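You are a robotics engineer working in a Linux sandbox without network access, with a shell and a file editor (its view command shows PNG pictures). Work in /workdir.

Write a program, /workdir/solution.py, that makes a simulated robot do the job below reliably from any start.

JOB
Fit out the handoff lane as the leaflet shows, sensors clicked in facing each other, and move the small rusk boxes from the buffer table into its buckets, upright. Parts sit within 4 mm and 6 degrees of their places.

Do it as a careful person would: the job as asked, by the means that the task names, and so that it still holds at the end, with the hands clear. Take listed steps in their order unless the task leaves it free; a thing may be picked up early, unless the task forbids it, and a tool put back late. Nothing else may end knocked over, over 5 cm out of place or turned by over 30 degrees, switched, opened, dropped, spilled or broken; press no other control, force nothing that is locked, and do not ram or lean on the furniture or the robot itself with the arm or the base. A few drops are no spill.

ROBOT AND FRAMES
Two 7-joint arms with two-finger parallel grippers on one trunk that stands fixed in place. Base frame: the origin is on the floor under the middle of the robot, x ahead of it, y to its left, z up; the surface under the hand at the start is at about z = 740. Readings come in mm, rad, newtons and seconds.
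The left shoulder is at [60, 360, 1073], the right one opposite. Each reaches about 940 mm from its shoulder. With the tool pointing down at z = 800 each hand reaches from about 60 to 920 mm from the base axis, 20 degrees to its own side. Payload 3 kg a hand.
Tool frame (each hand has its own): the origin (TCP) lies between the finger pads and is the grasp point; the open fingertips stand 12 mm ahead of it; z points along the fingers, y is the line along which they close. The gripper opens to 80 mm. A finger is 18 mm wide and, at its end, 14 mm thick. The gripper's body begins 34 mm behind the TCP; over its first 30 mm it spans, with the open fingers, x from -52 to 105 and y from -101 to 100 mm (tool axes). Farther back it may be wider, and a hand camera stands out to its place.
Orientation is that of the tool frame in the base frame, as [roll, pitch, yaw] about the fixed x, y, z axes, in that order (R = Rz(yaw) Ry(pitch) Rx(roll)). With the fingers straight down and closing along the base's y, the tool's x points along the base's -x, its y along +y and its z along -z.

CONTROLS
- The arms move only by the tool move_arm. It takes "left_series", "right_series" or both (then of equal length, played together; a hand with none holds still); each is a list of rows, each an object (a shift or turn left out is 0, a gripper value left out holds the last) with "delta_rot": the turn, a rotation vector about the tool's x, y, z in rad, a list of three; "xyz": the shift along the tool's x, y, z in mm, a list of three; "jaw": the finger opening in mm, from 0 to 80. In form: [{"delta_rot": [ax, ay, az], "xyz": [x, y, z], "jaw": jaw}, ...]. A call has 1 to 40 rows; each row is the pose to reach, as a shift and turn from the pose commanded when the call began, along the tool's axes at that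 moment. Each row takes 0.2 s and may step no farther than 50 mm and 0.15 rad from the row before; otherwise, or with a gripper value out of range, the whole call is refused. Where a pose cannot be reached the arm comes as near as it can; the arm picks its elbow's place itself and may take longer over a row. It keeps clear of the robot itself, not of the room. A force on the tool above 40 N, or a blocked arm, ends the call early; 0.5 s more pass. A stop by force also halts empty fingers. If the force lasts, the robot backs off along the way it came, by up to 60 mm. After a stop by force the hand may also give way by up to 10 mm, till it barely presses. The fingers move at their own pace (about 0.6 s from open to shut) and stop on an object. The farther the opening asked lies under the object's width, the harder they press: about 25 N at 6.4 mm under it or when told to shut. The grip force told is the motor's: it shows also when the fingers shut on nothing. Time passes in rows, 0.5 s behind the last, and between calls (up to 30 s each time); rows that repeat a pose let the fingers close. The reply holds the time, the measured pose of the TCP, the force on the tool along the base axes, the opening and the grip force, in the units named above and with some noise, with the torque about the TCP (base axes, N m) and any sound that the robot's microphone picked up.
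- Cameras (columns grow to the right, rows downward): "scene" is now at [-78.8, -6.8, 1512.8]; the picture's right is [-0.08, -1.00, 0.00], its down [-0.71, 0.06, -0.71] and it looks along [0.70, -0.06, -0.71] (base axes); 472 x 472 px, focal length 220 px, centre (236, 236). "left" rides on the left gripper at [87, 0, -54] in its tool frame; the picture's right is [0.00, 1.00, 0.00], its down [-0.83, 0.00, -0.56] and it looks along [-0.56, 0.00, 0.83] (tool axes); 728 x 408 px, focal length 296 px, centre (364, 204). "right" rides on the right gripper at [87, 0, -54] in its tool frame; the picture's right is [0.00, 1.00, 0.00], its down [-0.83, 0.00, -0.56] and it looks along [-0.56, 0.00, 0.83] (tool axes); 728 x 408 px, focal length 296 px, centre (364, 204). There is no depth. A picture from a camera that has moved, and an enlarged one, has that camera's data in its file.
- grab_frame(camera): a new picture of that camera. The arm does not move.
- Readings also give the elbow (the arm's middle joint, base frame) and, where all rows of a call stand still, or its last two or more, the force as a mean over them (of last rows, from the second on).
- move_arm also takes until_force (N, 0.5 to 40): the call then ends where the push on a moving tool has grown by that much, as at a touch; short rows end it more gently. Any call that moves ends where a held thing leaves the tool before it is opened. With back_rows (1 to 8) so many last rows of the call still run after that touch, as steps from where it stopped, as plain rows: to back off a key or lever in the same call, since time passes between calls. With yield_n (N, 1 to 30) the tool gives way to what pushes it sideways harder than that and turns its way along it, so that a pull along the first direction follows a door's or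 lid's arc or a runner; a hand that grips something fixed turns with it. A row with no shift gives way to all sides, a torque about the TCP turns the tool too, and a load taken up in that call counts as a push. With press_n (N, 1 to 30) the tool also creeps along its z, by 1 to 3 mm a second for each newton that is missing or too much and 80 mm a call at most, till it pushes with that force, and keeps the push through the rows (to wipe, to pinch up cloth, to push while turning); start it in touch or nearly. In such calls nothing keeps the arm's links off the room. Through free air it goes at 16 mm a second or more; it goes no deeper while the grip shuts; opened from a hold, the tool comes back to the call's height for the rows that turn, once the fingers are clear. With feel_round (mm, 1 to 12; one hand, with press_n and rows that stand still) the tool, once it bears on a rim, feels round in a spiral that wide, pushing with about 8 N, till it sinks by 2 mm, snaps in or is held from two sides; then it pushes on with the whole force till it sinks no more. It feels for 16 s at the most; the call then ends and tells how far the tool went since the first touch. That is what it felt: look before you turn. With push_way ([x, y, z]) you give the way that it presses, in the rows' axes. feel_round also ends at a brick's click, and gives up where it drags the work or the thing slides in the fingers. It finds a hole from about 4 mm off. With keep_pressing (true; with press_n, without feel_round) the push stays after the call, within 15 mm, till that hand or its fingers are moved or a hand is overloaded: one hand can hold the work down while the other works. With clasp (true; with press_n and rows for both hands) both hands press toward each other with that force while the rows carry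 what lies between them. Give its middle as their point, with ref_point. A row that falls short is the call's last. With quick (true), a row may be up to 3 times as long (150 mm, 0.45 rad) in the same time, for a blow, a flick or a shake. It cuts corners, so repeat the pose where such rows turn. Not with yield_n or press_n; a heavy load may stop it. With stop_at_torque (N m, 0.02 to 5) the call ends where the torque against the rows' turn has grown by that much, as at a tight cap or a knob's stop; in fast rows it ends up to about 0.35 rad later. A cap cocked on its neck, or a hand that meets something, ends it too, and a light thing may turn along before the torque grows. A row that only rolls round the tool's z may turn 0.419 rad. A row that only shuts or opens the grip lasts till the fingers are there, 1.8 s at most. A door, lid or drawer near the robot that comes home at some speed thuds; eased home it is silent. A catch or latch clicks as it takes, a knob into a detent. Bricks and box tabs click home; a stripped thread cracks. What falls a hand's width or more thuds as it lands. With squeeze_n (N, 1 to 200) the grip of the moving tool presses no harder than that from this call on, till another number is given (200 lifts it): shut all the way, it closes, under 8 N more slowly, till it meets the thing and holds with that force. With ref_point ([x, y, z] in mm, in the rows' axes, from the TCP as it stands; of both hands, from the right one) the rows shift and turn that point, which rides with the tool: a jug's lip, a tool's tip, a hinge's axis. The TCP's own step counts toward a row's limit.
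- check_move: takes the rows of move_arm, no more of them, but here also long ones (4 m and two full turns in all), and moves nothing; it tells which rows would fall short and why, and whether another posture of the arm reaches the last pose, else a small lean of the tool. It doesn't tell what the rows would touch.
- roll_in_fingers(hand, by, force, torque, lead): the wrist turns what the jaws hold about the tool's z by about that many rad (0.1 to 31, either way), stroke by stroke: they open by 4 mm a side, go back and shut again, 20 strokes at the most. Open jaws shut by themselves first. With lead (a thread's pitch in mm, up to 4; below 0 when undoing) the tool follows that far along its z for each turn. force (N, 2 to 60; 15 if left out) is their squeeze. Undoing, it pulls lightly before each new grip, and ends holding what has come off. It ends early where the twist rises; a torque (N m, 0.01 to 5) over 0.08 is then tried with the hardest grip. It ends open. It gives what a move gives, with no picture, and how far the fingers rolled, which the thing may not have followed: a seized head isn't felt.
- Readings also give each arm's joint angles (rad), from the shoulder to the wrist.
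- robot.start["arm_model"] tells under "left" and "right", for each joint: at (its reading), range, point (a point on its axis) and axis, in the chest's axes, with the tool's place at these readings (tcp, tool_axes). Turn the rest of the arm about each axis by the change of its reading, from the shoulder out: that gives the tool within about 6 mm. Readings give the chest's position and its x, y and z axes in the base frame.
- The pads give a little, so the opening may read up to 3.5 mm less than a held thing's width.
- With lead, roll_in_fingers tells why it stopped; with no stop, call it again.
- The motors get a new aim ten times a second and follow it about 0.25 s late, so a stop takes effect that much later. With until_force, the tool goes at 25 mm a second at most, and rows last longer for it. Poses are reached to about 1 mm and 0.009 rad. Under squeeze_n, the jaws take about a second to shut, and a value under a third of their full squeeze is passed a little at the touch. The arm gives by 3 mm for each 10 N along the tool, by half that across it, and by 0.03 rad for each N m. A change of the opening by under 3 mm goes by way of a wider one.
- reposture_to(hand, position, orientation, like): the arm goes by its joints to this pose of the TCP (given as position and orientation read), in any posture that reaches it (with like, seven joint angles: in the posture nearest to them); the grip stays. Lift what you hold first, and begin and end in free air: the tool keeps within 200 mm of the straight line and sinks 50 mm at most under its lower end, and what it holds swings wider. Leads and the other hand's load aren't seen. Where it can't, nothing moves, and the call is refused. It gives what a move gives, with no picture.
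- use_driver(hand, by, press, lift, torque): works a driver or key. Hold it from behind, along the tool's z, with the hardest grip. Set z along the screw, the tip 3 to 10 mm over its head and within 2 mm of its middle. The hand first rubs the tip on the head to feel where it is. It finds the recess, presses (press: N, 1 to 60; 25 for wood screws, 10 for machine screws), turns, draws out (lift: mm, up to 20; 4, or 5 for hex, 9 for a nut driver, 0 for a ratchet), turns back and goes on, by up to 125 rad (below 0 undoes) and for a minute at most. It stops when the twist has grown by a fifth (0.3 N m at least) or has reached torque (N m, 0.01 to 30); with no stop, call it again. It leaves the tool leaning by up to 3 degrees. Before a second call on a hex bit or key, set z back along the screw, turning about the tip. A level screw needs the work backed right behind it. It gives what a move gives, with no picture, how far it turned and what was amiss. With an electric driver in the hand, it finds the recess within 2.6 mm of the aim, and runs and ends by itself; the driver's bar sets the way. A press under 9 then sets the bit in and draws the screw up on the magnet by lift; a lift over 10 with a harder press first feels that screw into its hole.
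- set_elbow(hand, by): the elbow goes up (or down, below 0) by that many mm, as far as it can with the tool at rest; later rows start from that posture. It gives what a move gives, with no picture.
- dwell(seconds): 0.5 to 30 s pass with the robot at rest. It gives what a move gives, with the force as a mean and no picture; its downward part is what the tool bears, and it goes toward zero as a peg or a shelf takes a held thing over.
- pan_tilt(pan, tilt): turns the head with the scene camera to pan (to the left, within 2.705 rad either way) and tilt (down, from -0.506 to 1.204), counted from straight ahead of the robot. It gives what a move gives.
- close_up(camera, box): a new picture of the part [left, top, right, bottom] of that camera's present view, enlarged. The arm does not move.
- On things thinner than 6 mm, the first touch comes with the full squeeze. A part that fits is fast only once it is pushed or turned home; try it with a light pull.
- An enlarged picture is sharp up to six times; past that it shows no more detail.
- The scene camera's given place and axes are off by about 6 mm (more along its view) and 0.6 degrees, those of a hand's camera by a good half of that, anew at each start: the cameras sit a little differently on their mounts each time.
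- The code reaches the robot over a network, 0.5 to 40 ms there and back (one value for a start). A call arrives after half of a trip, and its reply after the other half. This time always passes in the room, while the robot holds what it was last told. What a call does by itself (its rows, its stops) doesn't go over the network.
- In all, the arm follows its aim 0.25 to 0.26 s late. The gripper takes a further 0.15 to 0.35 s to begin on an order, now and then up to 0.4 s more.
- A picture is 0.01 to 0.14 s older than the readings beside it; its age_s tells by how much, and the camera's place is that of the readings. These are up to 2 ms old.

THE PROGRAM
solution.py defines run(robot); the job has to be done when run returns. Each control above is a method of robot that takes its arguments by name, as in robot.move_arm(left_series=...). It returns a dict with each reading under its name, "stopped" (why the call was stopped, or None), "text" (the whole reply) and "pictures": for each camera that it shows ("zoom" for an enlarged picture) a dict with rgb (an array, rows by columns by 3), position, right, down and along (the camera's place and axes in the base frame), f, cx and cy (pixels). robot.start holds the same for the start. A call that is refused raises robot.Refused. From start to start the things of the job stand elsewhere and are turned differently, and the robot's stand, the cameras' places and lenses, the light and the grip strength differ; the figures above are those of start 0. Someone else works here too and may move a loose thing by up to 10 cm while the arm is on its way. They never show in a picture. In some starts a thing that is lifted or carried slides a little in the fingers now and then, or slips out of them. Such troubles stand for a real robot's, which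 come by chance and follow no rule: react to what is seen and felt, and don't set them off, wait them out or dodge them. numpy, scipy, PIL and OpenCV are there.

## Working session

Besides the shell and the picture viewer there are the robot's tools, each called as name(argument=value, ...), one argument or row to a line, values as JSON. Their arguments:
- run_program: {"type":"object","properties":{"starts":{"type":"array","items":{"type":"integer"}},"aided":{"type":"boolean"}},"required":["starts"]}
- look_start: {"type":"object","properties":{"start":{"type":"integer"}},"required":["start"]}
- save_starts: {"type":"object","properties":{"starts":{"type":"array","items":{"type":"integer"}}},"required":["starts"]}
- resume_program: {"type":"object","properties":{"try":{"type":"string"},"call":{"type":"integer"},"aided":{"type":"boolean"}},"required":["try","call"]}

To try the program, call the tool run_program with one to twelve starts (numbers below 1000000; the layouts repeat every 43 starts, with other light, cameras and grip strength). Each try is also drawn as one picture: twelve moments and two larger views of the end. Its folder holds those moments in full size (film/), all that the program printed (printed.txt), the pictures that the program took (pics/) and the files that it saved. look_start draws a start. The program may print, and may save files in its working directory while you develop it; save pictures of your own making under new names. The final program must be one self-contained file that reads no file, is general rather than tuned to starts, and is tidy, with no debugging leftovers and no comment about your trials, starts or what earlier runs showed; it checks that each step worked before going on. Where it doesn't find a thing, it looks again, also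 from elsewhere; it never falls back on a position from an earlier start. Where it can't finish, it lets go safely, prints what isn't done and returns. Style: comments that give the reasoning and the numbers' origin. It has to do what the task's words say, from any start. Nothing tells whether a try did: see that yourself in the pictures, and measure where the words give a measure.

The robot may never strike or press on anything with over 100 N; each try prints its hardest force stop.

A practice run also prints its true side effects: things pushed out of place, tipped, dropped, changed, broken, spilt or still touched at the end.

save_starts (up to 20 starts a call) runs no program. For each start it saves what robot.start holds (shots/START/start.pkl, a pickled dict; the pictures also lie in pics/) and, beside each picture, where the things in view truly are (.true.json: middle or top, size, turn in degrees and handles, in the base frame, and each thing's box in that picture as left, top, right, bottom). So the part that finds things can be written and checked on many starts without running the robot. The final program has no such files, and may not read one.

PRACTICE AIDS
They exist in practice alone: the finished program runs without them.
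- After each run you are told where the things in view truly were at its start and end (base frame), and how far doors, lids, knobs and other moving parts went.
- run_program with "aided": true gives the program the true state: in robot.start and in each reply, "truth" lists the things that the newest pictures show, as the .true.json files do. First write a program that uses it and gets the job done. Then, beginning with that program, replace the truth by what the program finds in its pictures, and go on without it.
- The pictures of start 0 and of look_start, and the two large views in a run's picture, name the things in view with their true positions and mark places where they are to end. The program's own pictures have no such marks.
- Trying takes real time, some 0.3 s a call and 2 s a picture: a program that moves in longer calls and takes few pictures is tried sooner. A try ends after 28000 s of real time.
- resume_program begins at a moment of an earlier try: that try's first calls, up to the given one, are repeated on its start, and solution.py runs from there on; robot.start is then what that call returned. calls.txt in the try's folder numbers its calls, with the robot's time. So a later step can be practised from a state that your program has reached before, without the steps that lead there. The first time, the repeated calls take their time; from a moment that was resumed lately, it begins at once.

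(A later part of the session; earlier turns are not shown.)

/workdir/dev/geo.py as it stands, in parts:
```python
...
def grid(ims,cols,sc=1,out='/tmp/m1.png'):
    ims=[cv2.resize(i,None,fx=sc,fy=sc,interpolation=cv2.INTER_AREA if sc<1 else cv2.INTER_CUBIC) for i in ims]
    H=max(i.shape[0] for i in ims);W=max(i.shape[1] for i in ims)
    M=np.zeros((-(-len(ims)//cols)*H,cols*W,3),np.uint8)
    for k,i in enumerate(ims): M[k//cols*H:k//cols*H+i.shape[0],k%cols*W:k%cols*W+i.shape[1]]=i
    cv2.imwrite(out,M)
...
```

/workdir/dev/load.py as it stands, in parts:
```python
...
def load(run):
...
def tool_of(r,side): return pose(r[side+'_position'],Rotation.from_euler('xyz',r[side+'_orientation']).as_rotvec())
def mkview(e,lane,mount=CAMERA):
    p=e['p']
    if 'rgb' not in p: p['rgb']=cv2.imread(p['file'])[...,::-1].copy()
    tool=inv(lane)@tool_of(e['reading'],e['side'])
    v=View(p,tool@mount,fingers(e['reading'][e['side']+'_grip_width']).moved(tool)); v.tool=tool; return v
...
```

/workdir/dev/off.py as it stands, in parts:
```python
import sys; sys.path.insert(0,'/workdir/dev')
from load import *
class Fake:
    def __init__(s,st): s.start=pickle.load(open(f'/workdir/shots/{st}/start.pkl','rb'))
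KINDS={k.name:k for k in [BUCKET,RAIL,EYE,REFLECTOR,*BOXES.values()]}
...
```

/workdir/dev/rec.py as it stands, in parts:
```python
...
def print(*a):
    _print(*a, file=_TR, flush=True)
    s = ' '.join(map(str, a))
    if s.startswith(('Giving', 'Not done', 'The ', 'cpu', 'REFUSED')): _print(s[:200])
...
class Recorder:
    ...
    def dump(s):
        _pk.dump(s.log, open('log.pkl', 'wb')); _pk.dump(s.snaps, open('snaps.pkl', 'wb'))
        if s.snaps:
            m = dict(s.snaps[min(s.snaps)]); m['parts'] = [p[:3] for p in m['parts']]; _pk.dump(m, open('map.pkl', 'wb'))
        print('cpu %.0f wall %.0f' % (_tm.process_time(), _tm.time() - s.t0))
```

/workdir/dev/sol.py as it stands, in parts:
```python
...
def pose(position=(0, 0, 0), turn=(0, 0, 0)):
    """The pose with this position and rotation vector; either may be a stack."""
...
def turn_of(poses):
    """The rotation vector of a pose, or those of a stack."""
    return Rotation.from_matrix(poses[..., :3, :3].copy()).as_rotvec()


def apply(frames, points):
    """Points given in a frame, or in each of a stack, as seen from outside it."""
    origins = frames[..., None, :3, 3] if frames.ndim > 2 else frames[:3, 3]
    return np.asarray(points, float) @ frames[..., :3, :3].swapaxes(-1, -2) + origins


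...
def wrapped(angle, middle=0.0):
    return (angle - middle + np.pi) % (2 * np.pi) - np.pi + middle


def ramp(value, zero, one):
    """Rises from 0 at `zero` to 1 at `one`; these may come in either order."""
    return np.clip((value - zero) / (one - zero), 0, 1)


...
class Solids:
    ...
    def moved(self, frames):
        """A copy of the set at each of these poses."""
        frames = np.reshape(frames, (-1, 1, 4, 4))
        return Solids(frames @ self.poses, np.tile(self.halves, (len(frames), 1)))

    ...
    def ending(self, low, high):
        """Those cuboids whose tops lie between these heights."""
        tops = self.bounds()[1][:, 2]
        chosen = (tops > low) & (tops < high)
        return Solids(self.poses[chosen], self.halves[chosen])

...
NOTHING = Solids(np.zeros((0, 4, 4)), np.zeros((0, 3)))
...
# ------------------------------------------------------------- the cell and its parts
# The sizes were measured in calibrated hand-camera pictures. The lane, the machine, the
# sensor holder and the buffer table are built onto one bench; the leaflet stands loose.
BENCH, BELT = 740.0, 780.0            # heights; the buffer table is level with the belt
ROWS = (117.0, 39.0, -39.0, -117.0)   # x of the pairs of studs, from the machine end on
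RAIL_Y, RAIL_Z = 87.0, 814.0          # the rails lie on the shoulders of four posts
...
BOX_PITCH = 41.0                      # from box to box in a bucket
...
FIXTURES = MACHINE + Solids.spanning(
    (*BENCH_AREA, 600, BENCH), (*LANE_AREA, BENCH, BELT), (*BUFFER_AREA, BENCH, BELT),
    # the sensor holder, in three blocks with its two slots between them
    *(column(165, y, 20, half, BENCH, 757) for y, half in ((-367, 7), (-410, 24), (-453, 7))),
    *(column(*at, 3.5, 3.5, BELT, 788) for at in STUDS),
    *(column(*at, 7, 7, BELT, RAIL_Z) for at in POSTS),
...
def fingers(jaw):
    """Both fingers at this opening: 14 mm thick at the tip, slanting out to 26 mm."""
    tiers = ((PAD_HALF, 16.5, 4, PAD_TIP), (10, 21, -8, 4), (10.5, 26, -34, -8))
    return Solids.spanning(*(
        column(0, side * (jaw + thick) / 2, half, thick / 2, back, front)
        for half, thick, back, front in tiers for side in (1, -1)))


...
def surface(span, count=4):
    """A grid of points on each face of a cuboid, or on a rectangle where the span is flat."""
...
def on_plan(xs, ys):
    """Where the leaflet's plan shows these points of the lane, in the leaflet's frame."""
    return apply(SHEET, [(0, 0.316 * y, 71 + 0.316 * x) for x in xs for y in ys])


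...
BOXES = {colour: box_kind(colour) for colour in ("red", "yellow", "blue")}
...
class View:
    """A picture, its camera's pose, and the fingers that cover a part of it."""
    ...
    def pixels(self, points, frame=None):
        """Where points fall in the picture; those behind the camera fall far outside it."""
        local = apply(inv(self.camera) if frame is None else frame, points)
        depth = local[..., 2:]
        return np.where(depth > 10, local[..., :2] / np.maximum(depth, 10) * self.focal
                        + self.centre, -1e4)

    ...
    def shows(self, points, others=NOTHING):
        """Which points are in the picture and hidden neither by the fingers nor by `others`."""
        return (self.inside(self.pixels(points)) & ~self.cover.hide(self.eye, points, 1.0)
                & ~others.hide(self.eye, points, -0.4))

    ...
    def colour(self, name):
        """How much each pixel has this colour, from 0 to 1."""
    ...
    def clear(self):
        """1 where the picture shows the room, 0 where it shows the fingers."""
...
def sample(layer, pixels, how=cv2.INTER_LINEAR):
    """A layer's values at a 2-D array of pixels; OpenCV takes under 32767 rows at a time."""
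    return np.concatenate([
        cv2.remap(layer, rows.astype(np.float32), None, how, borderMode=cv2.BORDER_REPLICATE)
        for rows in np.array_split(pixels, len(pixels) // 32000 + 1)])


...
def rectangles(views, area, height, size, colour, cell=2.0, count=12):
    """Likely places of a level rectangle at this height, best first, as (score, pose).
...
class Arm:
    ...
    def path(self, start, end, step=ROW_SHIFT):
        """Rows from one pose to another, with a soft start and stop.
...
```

save_starts(
  starts=[387,388,389,390,391,392,393,394,395,396,397,398,430,431,432,433,434,435,436,437],
)

```text
shots/387: start.pkl, pics/000_scene.true.json, pics/000_right.true.json, pics/000_left.true.json
shots/388: start.pkl, pics/000_scene.true.json, pics/000_right.true.json, pics/000_left.true.json
shots/389: start.pkl, pics/000_scene.true.json, pics/000_right.true.json, pics/000_left.true.json
shots/390: start.pkl, pics/000_scene.true.json, pics/000_right.true.json, pics/000_left.true.json
shots/391: start.pkl, pics/000_scene.true.json, pics/000_right.true.json, pics/000_left.true.json
shots/392: start.pkl, pics/000_scene.true.json, pics/000_right.true.json, pics/000_left.true.json
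shots/393: start.pkl, pics/000_scene.true.json, pics/000_right.true.json, pics/000_left.true.json
shots/394: start.pkl, pics/000_scene.true.json, pics/000_right.true.json, pics/000_left.true.json
shots/395: start.pkl, pics/000_scene.true.json, pics/000_right.true.json, pics/000_left.true.json
shots/396: start.pkl, pics/000_scene.true.json, pics/000_right.true.json, pics/000_left.true.json
shots/397: start.pkl, pics/000_scene.true.json, pics/000_right.true.json, pics/000_left.true.json
shots/398: start.pkl, pics/000_scene.true.json, pics/000_right.true.json, pics/000_left.true.json
shots/430: start.pkl, pics/000_scene.true.json, pics/000_right.true.json, pics/000_left.true.json
shots/431: start.pkl, pics/000_scene.true.json, pics/000_right.true.json, pics/000_left.true.json
shots/432: start.pkl, pics/000_scene.true.json, pics/000_right.true.json, pics/000_left.true.json
shots/433: start.pkl, pics/000_scene.true.json, pics/000_right.true.json, pics/000_left.true.json
shots/434: start.pkl, pics/000_scene.true.json, pics/000_right.true.json, pics/000_left.true.json
shots/435: start.pkl, pics/000_scene.true.json, pics/000_right.true.json, pics/000_left.true.json
shots/436: start.pkl, pics/000_scene.true.json, pics/000_right.true.json, pics/000_left.true.json
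shots/437: start.pkl, pics/000_scene.true.json, pics/000_right.true.json, pics/000_left.true.json
```

save_starts(
  starts=[438,439,440,441,473,474,475,476,477,478,479,480,481,482,483,484,516,517,518,519],
)

```text
shots/438: start.pkl, pics/000_scene.true.json, pics/000_right.true.json, pics/000_left.true.json
shots/439: start.pkl, pics/000_scene.true.json, pics/000_right.true.json, pics/000_left.true.json
shots/440: start.pkl, pics/000_scene.true.json, pics/000_right.true.json, pics/000_left.true.json
shots/441: start.pkl, pics/000_scene.true.json, pics/000_right.true.json, pics/000_left.true.json
shots/473: start.pkl, pics/000_scene.true.json, pics/000_right.true.json, pics/000_left.true.json
shots/474: start.pkl, pics/000_scene.true.json, pics/000_right.true.json, pics/000_left.true.json
shots/475: start.pkl, pics/000_scene.true.json, pics/000_right.true.json, pics/000_left.true.json
shots/476: start.pkl, pics/000_scene.true.json, pics/000_right.true.json, pics/000_left.true.json
shots/477: start.pkl, pics/000_scene.true.json, pics/000_right.true.json, pics/000_left.true.json
shots/478: start.pkl, pics/000_scene.true.json, pics/000_right.true.json, pics/000_left.true.json
shots/479: start.pkl, pics/000_scene.true.json, pics/000_right.true.json, pics/000_left.true.json
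shots/480: start.pkl, pics/000_scene.true.json, pics/000_right.true.json, pics/000_left.true.json
shots/481: start.pkl, pics/000_scene.true.json, pics/000_right.true.json, pics/000_left.true.json
shots/482: start.pkl, pics/000_scene.true.json, pics/000_right.true.json, pics/000_left.true.json
shots/483: start.pkl, pics/000_scene.true.json, pics/000_right.true.json, pics/000_left.true.json
shots/484: start.pkl, pics/000_scene.true.json, pics/000_right.true.json, pics/000_left.true.json
shots/516: start.pkl, pics/000_scene.true.json, pics/000_right.true.json, pics/000_left.true.json
shots/517: start.pkl, pics/000_scene.true.json, pics/000_right.true.json, pics/000_left.true.json
shots/518: start.pkl, pics/000_scene.true.json, pics/000_right.true.json, pics/000_left.true.json
shots/519: start.pkl, pics/000_scene.true.json, pics/000_right.true.json, pics/000_left.true.json
```

```bash
cd /workdir/dev && cat > /tmp/t.py <<'EOF'
import sys; sys.path.insert(0,'/workdir/dev')
from off import *
sts=sorted(int(s) for s in os.listdir('/workdir/shots'))
rows=[]
for st in sts:
    s=Fake(st).start
    for side in ('left','right'):
        im=np.asarray(s['pictures'][side]['rgb']).astype(float)
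        # finger patches (light grey) at bottom corners
        a=np.median(im[385:400,165:185].reshape(-1,3),0); b=np.median(im[385:400,543:563].reshape(-1,3),0)
        pad=np.median(im[300:320,215:235].reshape(-1,3),0)
        med=np.median(im.reshape(-1,3),0)
        rows.append((st,side=='right',*a,*b,*pad,*med))
R=np.array(rows); np.save('/tmp/casts.npy',R)
def lr(c): return np.log(c[:,0]/c[:,1]),np.log(c[:,2]/c[:,1]),c[:,1]
for name,c in (('fingerA',R[:,2:5]),('fingerB',R[:,5:8]),('pad',R[:,8:11]),('median',R[:,11:14])):
    print(name,*[np.percentile(v,[0,5,50,95,100]).round(3) for v in lr(c)])
k=(R[:,0]==176)&(R[:,1]==1); print('176R',[np.round(v[k],3) for v in lr(R[:,2:5])],[np.round(v[k],3) for v in lr(R[:,11:14])])
A,B=lr(R[:,2:5]),lr(R[:,5:8]); print('A-B std',(A[0]-B[0]).std(),(A[1]-B[1]).std())
w=A[0]-A[1]; order=np.argsort(w); br=np.argsort(A[2])
pick=list(order[:4])+list(order[-4:])+list(br[:4])+list(br[-4:])
ims=[]
for k in pick:
    im=np.asarray(Fake(int(R[k,0])).start['pictures']['right' if R[k,1] else 'left']['rgb'])[...,::-1].copy()
    cv2.rectangle(im,(165,385),(185,400),(0,255,0)); cv2.rectangle(im,(543,385),(563,400),(0,255,0)); cv2.rectangle(im,(215,300),(235,320),(0,255,0))
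    cv2.putText(im,'%d %s'%(R[k,0],'LR'[int(R[k,1])]),(10,40),0,1.3,(0,255,255),2); ims.append(im)
grid(ims,4,0.48)
EOF
python /tmp/t.py
```

```text
fingerA [-0.22 -0.06  0.01  0.08  0.27] [-0.87 -0.15 -0.06  0.01  0.05] [ 32.    60.    79.   114.25 178.  ]
fingerB [-0.28 -0.04  0.01  0.06  0.15] [-0.17 -0.12 -0.06  0.    0.27] [ 53.    76.08 108.   136.85 168.  ]
pad [-0.82 -0.03  0.03  0.1   0.4 ] [-0.52 -0.12 -0.05  0.02  0.06] [ 19.  27.  33.  45. 129.]
median [-0.2  -0.04  0.06  0.12  0.2 ] [-0.26 -0.2  -0.09  0.04  0.15] [ 66.    74.15  91.   114.85 126.  ]
176R [array([0.1]), array([-0.12]), array([80.])] [array([0.11]), array([-0.21]), array([96.])]
A-B std 0.04217889992713712 0.06942741721454712
```

View /tmp/m1.png

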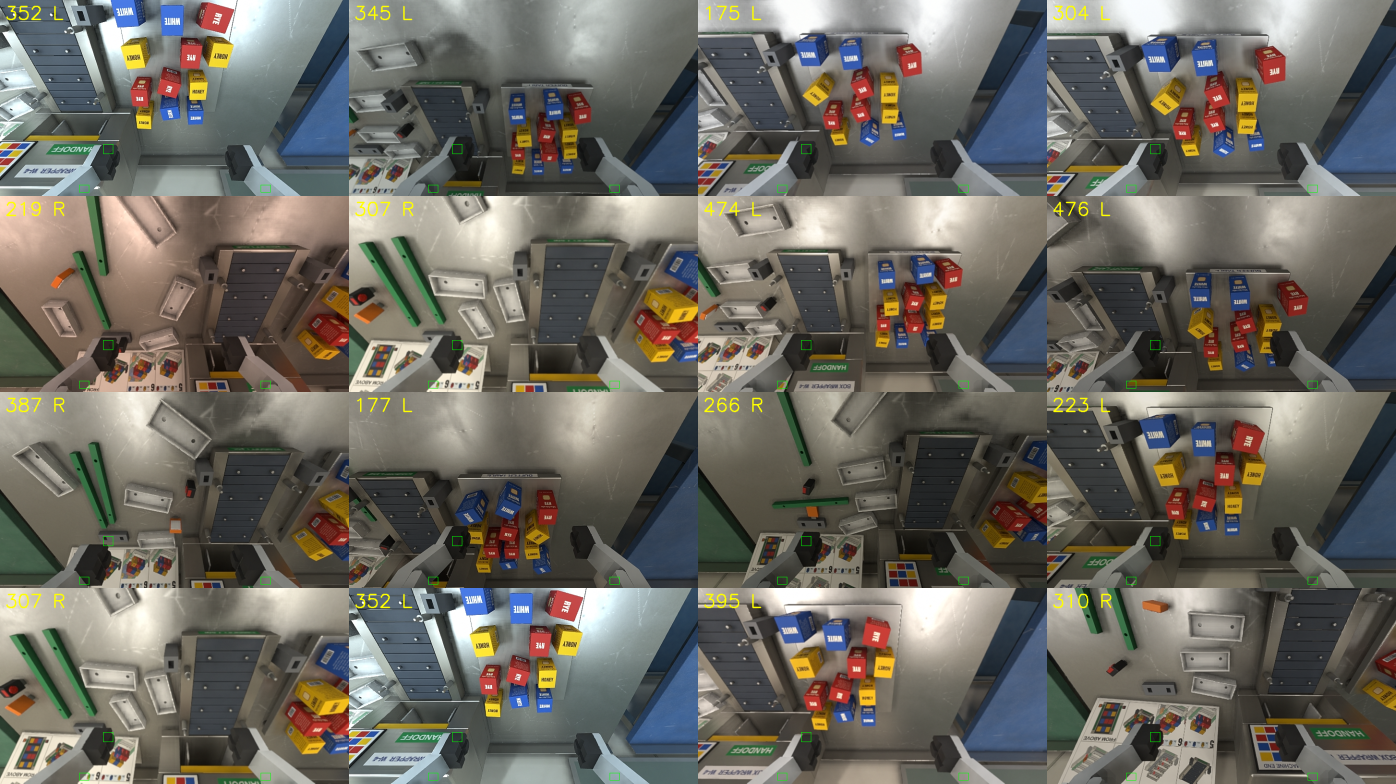

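```bash
cd /workdir/dev && python - <<'EOF'
import json
print(json.dumps(json.load(open('/workdir/shots/219/pics/000_right.true.json'))['things'][:2])[:700])
EOF
cat > /workdir/dev/wb.py <<'EOF'
import sys; sys.path.insert(0,'/workdir/dev')
from off import *
LANES={0:(665,0),1:(665,100),2:(665,-50),3:(665,50),4:(715,0),5:(715,50),6:(665,0),7:(765,100),8:(665,0),9:(665,0),10:(715,-50),11:(665,-100)}
def view_of(s,side):
    p=s['pictures'][side]; cam=pose(p['position']); cam[:3,:3]=np.transpose([p[a] for a in('right','down','along')])
    tool=tool_of(s,side) if side!='scene' else None
    return View(p,cam,fingers(80).moved(tool) if tool is not None else NOTHING)
def med(v,pts):
    pts=np.array(pts,float); ok=v.shows(pts)
    if ok.mean()<0.9: return None
    return np.median(sample(v.rgb,v.pixels(pts[ok])[None])[0],0)
if __name__=='__main__':
  data=[]
  for st in sorted(int(s) for s in os.listdir('/workdir/shots')):
    s=Fake(st).start; lx,ly=LANES[st%43]
    for side in('left','right'):
        v=view_of(s,side); T=json.load(open(f'/workdir/shots/{st}/pics/000_{side}.true.json'))['things']
        d=dict(st=st,side=side,things=[])
        d['median']=np.median(v.rgb.reshape(-1,3),0)
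        d['bench']=None
        g=np.array([(lx+x,ly+y,740) for x in range(-400,150,15) for y in range(-600,601,15)],float)
        ok=v.shows(g,FIXTURES.ending(741,2000).moved(pose((lx,ly,0)))); d['bench']=np.median(sample(v.rgb,v.pixels(g[ok])[None])[0],0)
        b=np.array([(lx+x,ly+y,780) for x in range(-140,100,7) for y in range(-55,56,10)],float); ok=v.shows(b)
        d['belt']=np.median(sample(v.rgb,v.pixels(b[ok])[None])[0],0) if ok.mean()>0.3 else None
        im=v.rgb; d['finger']=np.median(np.vstack([im[365:385,175:200].reshape(-1,3),im[365:385,528:553].reshape(-1,3)]),0)
        for t in T:
            n=t.get('name',t.get('what')); c=np.array(t['centre']); 
            if 'box' in n: pts=[c+(x,y,37.5) for x in(-14,-7,0,7,14) for y in (-14,-7,0,7,14)]; n='box'
            elif 'rail' in n: pts=[c+(x,y,10) for x in(-3,0,3) for y in (-3,0,3)]; n='rail'
            else: pts=[c+(x,y,-5) for x in(-6,0,6) for y in (-6,0,6)]; n='bucket'
            m=med(v,pts)
            if m is not None: d['things'].append((n,m))
        data.append(d)
  pickle.dump(data,open('/tmp/wb.pkl','wb'))
EOF
python wb.py && cat > /tmp/t.py <<'EOF'
import pickle,numpy as np,cv2
np.set_printoptions(suppress=True,precision=2,linewidth=200)
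D=pickle.load(open('/tmp/wb.pkl','rb'))
hsv=lambda c: cv2.cvtColor(np.float32(c)[None,None]+2,cv2.COLOR_RGB2HSV)[0,0]
for ref in (None,'median','bench','belt','finger'):
    DD=[d for d in D if ref is None or d[ref] is not None]
    tgt=np.median([d[ref] for d in DD],0) if ref else None
    out={}
    for d in DD:
        g=tgt/d[ref] if ref else 1
        for n,c in d['things']+([('belt',d['belt'])] if d['belt'] is not None else []):
            h=hsv(c)
            if n=='box':
                if h[1]<0.4: continue
                n='blue' if 180<h[0]<280 else 'yellow' if 25<h[0]<70 else 'red'
            if n=='rail' and not(80<h[0]<180 and h[1]>.3): continue
            h=hsv(c*g); 
            if n=='red': h[0]=(h[0]+180)%360-180
            out.setdefault(n,[]).append(h)
    print('REF',ref,tgt,len(DD))
    for n in ('red','yellow','blue','rail','bucket','belt'):
        a=np.array(out[n]); print('  %-7s'%n,len(a),*[np.percentile(a[:,k],[1,10,50,90,99]) for k in range(3)])
EOF
python /tmp/t.py
```

```text
[{"name": "lane bucket", "centre": [483.0, -256.0, 756.0], "size": [130.0, 57.0, 33.0], "yaw": 35.0, "tilt": 0, "foot_top_z": [740.0, 773.0], "box": [238, 0, 368, 111]}, {"name": "lane bucket", "centre": [781.0, -555.0, 756.0], "size": [130.0, 57.0, 33.0], "yaw": 177.0, "tilt": 0, "foot_top_z": [740.0, 773.0], "box": [86, 217, 171, 294]}]
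REF None None 224
  red     519 [-1.35  2.35  3.5   4.34  5.55] [0.67 0.72 0.75 0.78 0.8 ] [125.72 135.82 158.61 185.04 200.66]
  yellow  350 [41.58 43.36 44.83 46.73 48.1 ] [0.8  0.84 0.87 0.89 0.91] [154.21 173.38 204.58 234.28 255.29]
  blue    362 [219.61 220.48 221.77 225.41 233.06] [0.46 0.58 0.66 0.7  0.73] [101.72 116.63 138.91 164.52 178.68]
  rail    195 [121.84 127.08 134.27 140.17 144.12] [0.34 0.42 0.48 0.52 0.55] [ 51.69  94.17 112.77 135.53 146.13]
  bucket  582 [ 18.61  29.39  39.47 101.19 330.35] [0.   0.02 0.08 0.15 0.21] [ 93.83 138.78 169.53 201.77 226.33]
  belt    222 [ 22.79 200.64 214.37 226.52 320.18] [0.01 0.04 0.1  0.18 0.23] [47.23 52.75 62.28 76.   87.75]
REF median [95.5 91.  83. ] 224
  red     519 [-1.59  2.81  4.31  5.61  6.78] [0.69 0.73 0.76 0.78 0.81] [121.95 132.09 160.96 189.51 197.74]
  yellow  350 [42.24 44.1  46.09 48.12 49.07] [0.82 0.84 0.87 0.89 0.91] [145.84 169.88 210.76 241.31 249.8 ]
  blue    362 [214.74 217.36 220.33 225.02 233.86] [0.44 0.58 0.65 0.69 0.71] [100.54 111.54 136.42 161.43 175.84]
  rail    195 [127.86 134.29 137.71 140.43 141.69] [0.33 0.4  0.47 0.51 0.55] [ 49.23  88.92 107.15 121.73 131.41]
  bucket  582 [  3.52  20.03  65.55 349.65 358.64] [0.01 0.03 0.06 0.14 0.2 ] [ 85.72 135.78 165.8  194.8  223.61]
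  belt    222 [ 19.83 147.06 215.1  232.62 250.47] [0.03 0.06 0.13 0.16 0.21] [50.01 54.24 62.03 75.6  85.12]
REF bench [119.88 114.35 103.42] 224
  red     519 [-1.67  2.86  3.53  4.04  5.42] [0.69 0.72 0.76 0.78 0.79] [135.34 144.4  154.96 166.88 180.03]
  yellow  350 [42.43 43.79 44.58 45.87 47.98] [0.81 0.84 0.87 0.89 0.91] [167.92 183.9  197.73 211.13 225.98]
  blue    362 [219.38 220.47 221.7  225.37 233.32] [0.47 0.58 0.66 0.69 0.71] [109.01 122.36 134.36 148.3  164.93]
  rail    195 [126.18 132.58 134.87 136.42 137.16] [0.33 0.41 0.47 0.51 0.54] [ 55.18 104.83 116.22 123.69 129.93]
  bucket  582 [12.68 21.57 33.94 41.87 56.37] [0.04 0.06 0.08 0.1  0.15] [ 92.85 143.24 173.33 190.51 204.69]
  belt    222 [200.22 208.85 216.61 223.72 229.86] [0.05 0.07 0.1  0.13 0.15] [53.53 56.74 62.15 69.05 78.62]
REF belt [53.66 56.66 60.28] 222
  red     514 [-1.04  2.97  3.42  3.97  5.72] [0.68 0.72 0.75 0.77 0.79] [127.47 137.69 150.17 162.63 173.07]
  yellow  349 [43.2  44.27 45.31 45.96 47.42] [0.8  0.84 0.87 0.89 0.9 ] [156.26 172.12 190.03 205.58 218.95]
  blue    361 [220.   220.7  221.62 225.1  233.37] [0.47 0.59 0.67 0.7  0.71] [109.83 121.34 131.92 142.22 153.01]
  rail    195 [124.4  131.08 133.73 135.21 136.24] [0.34 0.42 0.48 0.51 0.54] [ 57.29 105.8  119.57 136.17 146.58]
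  bucket  582 [33.18 36.43 40.42 46.85 56.74] [0.04 0.06 0.08 0.1  0.12] [ 88.89 141.33 177.03 201.9  218.22]
  belt    222 [212.81 212.81 212.81 212.81 212.81] [0.11 0.11 0.11 0.11 0.11] [62.28 62.28 62.28 62.28 62.28]
REF finger [99.  97.  92.5] 224
  red     519 [-1.35  2.84  3.35  3.9   5.44] [0.69 0.73 0.76 0.78 0.79] [122.62 139.19 159.67 197.58 448.31]
  yellow  350 [41.74 42.83 43.77 44.83 49.87] [0.82 0.84 0.87 0.89 0.91] [154.55 178.23 203.85 252.   573.09]
  blue    362 [219.92 221.01 222.18 225.81 233.61] [0.48 0.59 0.66 0.69 0.72] [102.11 120.1  136.57 168.5  399.87]
  rail    195 [126.38 131.85 134.32 136.37 139.6 ] [0.34 0.41 0.48 0.52 0.57] [ 68.88  92.23 110.83 134.48 295.51]
  bucket  582 [ 16.01  25.14  32.64  43.51 236.97] [0.03 0.06 0.09 0.11 0.14] [ 94.92 139.07 172.09 211.17 468.26]
  belt    222 [201.37 213.97 219.76 231.02 247.8 ] [0.03 0.05 0.1  0.14 0.2 ] [ 46.38  51.31  62.8   77.62 176.66]
```

```bash
cd /workdir/dev && cat > /tmp/t.py <<'EOF'
import sys; sys.path.insert(0,'/workdir/dev')
from wb import *
out=[]
for st in sorted(int(s) for s in os.listdir('/workdir/shots')):
    s=Fake(st).start; v=view_of(s,'scene')
    r=rectangles([v], (400, 1000, -400, 400), BELT,(310, 138), "belt", 8, 1)
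    if not r: out.append((st,0,0,0,0)); continue
    sc,at=r[0]; out.append((st,sc,*(at[:2,3]-LANES[st%43]),np.degrees(wrapped(2*turn_of(at)[2])/2)))
o=np.array(out); print(np.percentile(o[:,1:],[0,5,25,50,75,95,100],axis=0))
print(o[(abs(o[:,2])>25)|(abs(o[:,3])>20)|(o[:,1]<0.45)])
# belt in first look vs start picture; leaflet scores
D={(d['st'],d['side']):d for d in pickle.load(open('/tmp/wb.pkl','rb'))}
for d in sorted(glob.glob('/workdir/runs/024*')):
    run=os.path.basename(d); st=int(run.split('start')[1]); log,E=load(run); lane=pose((*LANES[st%43],0))
    line=run
    for side in('left','right'):
        es=[e for e in E if e['side']==side and e['p']['f']<400]
        if not es: continue
        v=mkview(es[0],lane); b=surface((-80,60,-35,35,BELT,BELT),10)
        c=np.median(sample(v.rgb,v.pixels(b)[None])[0],0); line+=' %s %s'%(c.round(),(c/D[st,side]['belt']).round(2))
    print(line)
    es=[e for e in E if e['side']=='right' and e['p']['f']<400]
    if len(es)<8: continue
    view=mkview(es[7],lane)
    boxes = sum(view.colour(colour) for colour in BOXES)
    lightness = view.rgb.min(2)
    paper = ramp(lightness / np.percentile(lightness, 95), 0.5, 0.7)
    x, y, turn = np.reshape(np.meshgrid(np.arange(150, 340, 4), np.arange(-700, -380, 2), np.arange(-0.2, 0.21, 0.04)), (3, -1))
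    tries = pose(np.c_[x, y, np.full(len(x), BENCH)], np.outer(turn, Z)); S=[]
    for layer, points in ((boxes, on_plan(ROWS, (-50, -30, 0, 30, 50))),
                          (1 - boxes, on_plan((78, 0, -78), (-BOX_PITCH, 0, BOX_PITCH))),
                          (view.colour("green"), on_plan(range(-120, 121, 30), (RAIL_Y, -RAIL_Y))),
                          (paper, on_plan(range(-60, 121, 30), (125, -125)))):
        pixels = np.clip(view.pixels(apply(tries, points)).round(), 0, view.size - 1).astype(int)
        S.append((layer * view.clear())[pixels[..., 1], pixels[..., 0]].mean(1))
    S=np.array(S); s=S[[0,1,3]].prod(0); k=s.argmax(); far=np.hypot(x-x[k],y-y[k])>40; near=(np.hypot(x-x[k],y-y[k])>12)
    k2=S.prod(0).argmax()
    print('     best %.2f'%s[k],S[:,k],(int(x[k]),int(y[k]),round(turn[k],2)),'with green %.2f'%S.prod(0).max(),(int(x[k2]),int(y[k2]),round(turn[k2],2)),'far %.2f near %.2f'%(s[far].max(),s[near].max()))
EOF
python /tmp/t.py 2>&1 | sed 's/np.float64//g'
```

```text
[[  0.26 -55.78 -19.    -6.21]
 [  0.46 -26.9  -12.8    0.  ]
 [  0.63 -10.5   -5.     0.  ]
 [  0.67   0.    -2.     0.  ]
 [  0.71   8.     5.     0.  ]
 [  0.77  16.    13.     0.  ]
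 [  0.81  42.93  35.73  15.52]]
[[176.     0.62 -26.   -11.     0.  ]
 [177.     0.44 -55.78 -10.89  -3.1 ]
 [261.     0.47 -33.52  10.46  -6.21]
 [263.     0.43 -46.92   4.65  -3.1 ]
 [303.     0.79 -32.    -9.     0.  ]
 [308.     0.37  42.93  35.73  15.52]
 [349.     0.45 -50.    -5.     0.  ]
 [351.     0.73 -28.    -7.     0.  ]
 [435.     0.26 -10.     3.     0.  ]
 [480.     0.35  24.4   25.64   9.31]]
024_start172 [66. 72. 81.] [0.93 0.95 0.97] [56. 60. 68.] [1.17 1.17 1.15]
     best 1.00 [1.   1.   0.64 1.  ] (226, -530, (0.0)) with green 0.82 (226, -530, (0.04)) far 0.46 near 0.75
024_start173 [60. 66. 74.] [1.14 1.14 1.14] [48. 53. 58.] [1.13 1.15 1.16]
     best 1.00 [1.   1.   0.87 1.  ] (226, -606, (0.0)) with green 0.87 (226, -606, (0.0)) far 0.54 near 0.75
Traceback (most recent call last):
  File "/tmp/t.py", line 20, in <module>
    c=np.median(sample(v.rgb,v.pixels(b)[None])[0],0); line+=' %s %s'%(c.round(),(c/D[st,side]['belt']).round(2))
                                                                                  ~^~~~~~~~~~~~~~~~~~~
TypeError: unsupported operand type(s) for /: 'float' and 'NoneType'
```

```bash
cd /workdir/dev && sed -i "s/(c\/D\[st,side\]\['belt'\]).round(2)/(c\/(D[st,side]['belt'] if D[st,side]['belt'] is not None else np.nan)).round(2)/; s/^for st in sorted(int(s) for s in os.listdir('\/workdir\/shots')):/for st in [177]:/" /tmp/t.py && python /tmp/t.py 2>&1 | sed 's/np.float64//g' | tail -22
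```

```text
 [  0.44 -55.78 -10.89  -3.1 ]
 [  0.44 -55.78 -10.89  -3.1 ]]
[[177.     0.44 -55.78 -10.89  -3.1 ]]
024_start172 [66. 72. 81.] [0.93 0.95 0.97] [56. 60. 68.] [1.17 1.17 1.15]
     best 1.00 [1.   1.   0.64 1.  ] (226, -530, (0.0)) with green 0.82 (226, -530, (0.04)) far 0.46 near 0.75
024_start173 [60. 66. 74.] [1.14 1.14 1.14] [48. 53. 58.] [1.13 1.15 1.16]
     best 1.00 [1.   1.   0.87 1.  ] (226, -606, (0.0)) with green 0.87 (226, -606, (0.0)) far 0.54 near 0.75
024_start174 [61. 66. 73.] [nan nan nan] [68. 74. 81.] [1.11 1.11 1.12]
     best 1.00 [1.   1.   0.81 1.  ] (218, -578, (0.04)) with green 0.87 (214, -574, (0.0)) far 0.48 near 0.74
024_start175 [62. 68. 77.] [0.88 0.89 0.9 ] [61. 66. 72.] [1.09 1.09 1.08]
     best 1.00 [1.   1.   0.78 1.  ] (226, -590, (0.04)) with green 0.85 (218, -586, (0.04)) far 0.62 near 0.75
024_start176 [70. 72. 75.] [1.06 1.07 1.09] [52. 51. 51.] [1.01 1.01 1.  ]
     best 0.96 [0.96 1.   0.   1.  ] (246, -522, (-0.04)) with green 0.02 (302, -428, (0.16)) far 0.65 near 0.75
024_start177 [48. 51. 53.] [1.03 1.05 1.05]
024_start178 [65. 72. 81.] [0.94 0.95 0.94] [55. 59. 66.] [0.87 0.87 0.86]
     best 1.00 [1.   1.   0.92 1.  ] (190, -610, (-0.08)) with green 0.92 (190, -608, (-0.12)) far 0.47 near 0.75
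024_start180 [58. 61. 67.] [1.15 1.16 1.17] [53. 59. 65.] [1.09 1.09 1.1 ]
     best 1.00 [1.   1.   0.86 1.  ] (226, -580, (0.0)) with green 0.90 (222, -578, (0.0)) far 0.56 near 0.77
024_start181 [66. 72. 77.] [1.12 1.13 1.15] [55. 59. 61.] [1.08 1.07 1.07]
     best 1.00 [1.   1.   0.94 1.  ] (210, -576, (-0.08)) with green 0.94 (210, -576, (-0.08)) far 0.46 near 0.80
024_start182 [76. 78. 83.] [1.16 1.18 1.2 ] [61. 62. 64.] [1.14 1.14 1.12]
     best 1.00 [1.   1.   0.82 1.  ] (210, -584, (-0.04)) with green 0.89 (214, -584, (-0.08)) far 0.51 near 0.75
```

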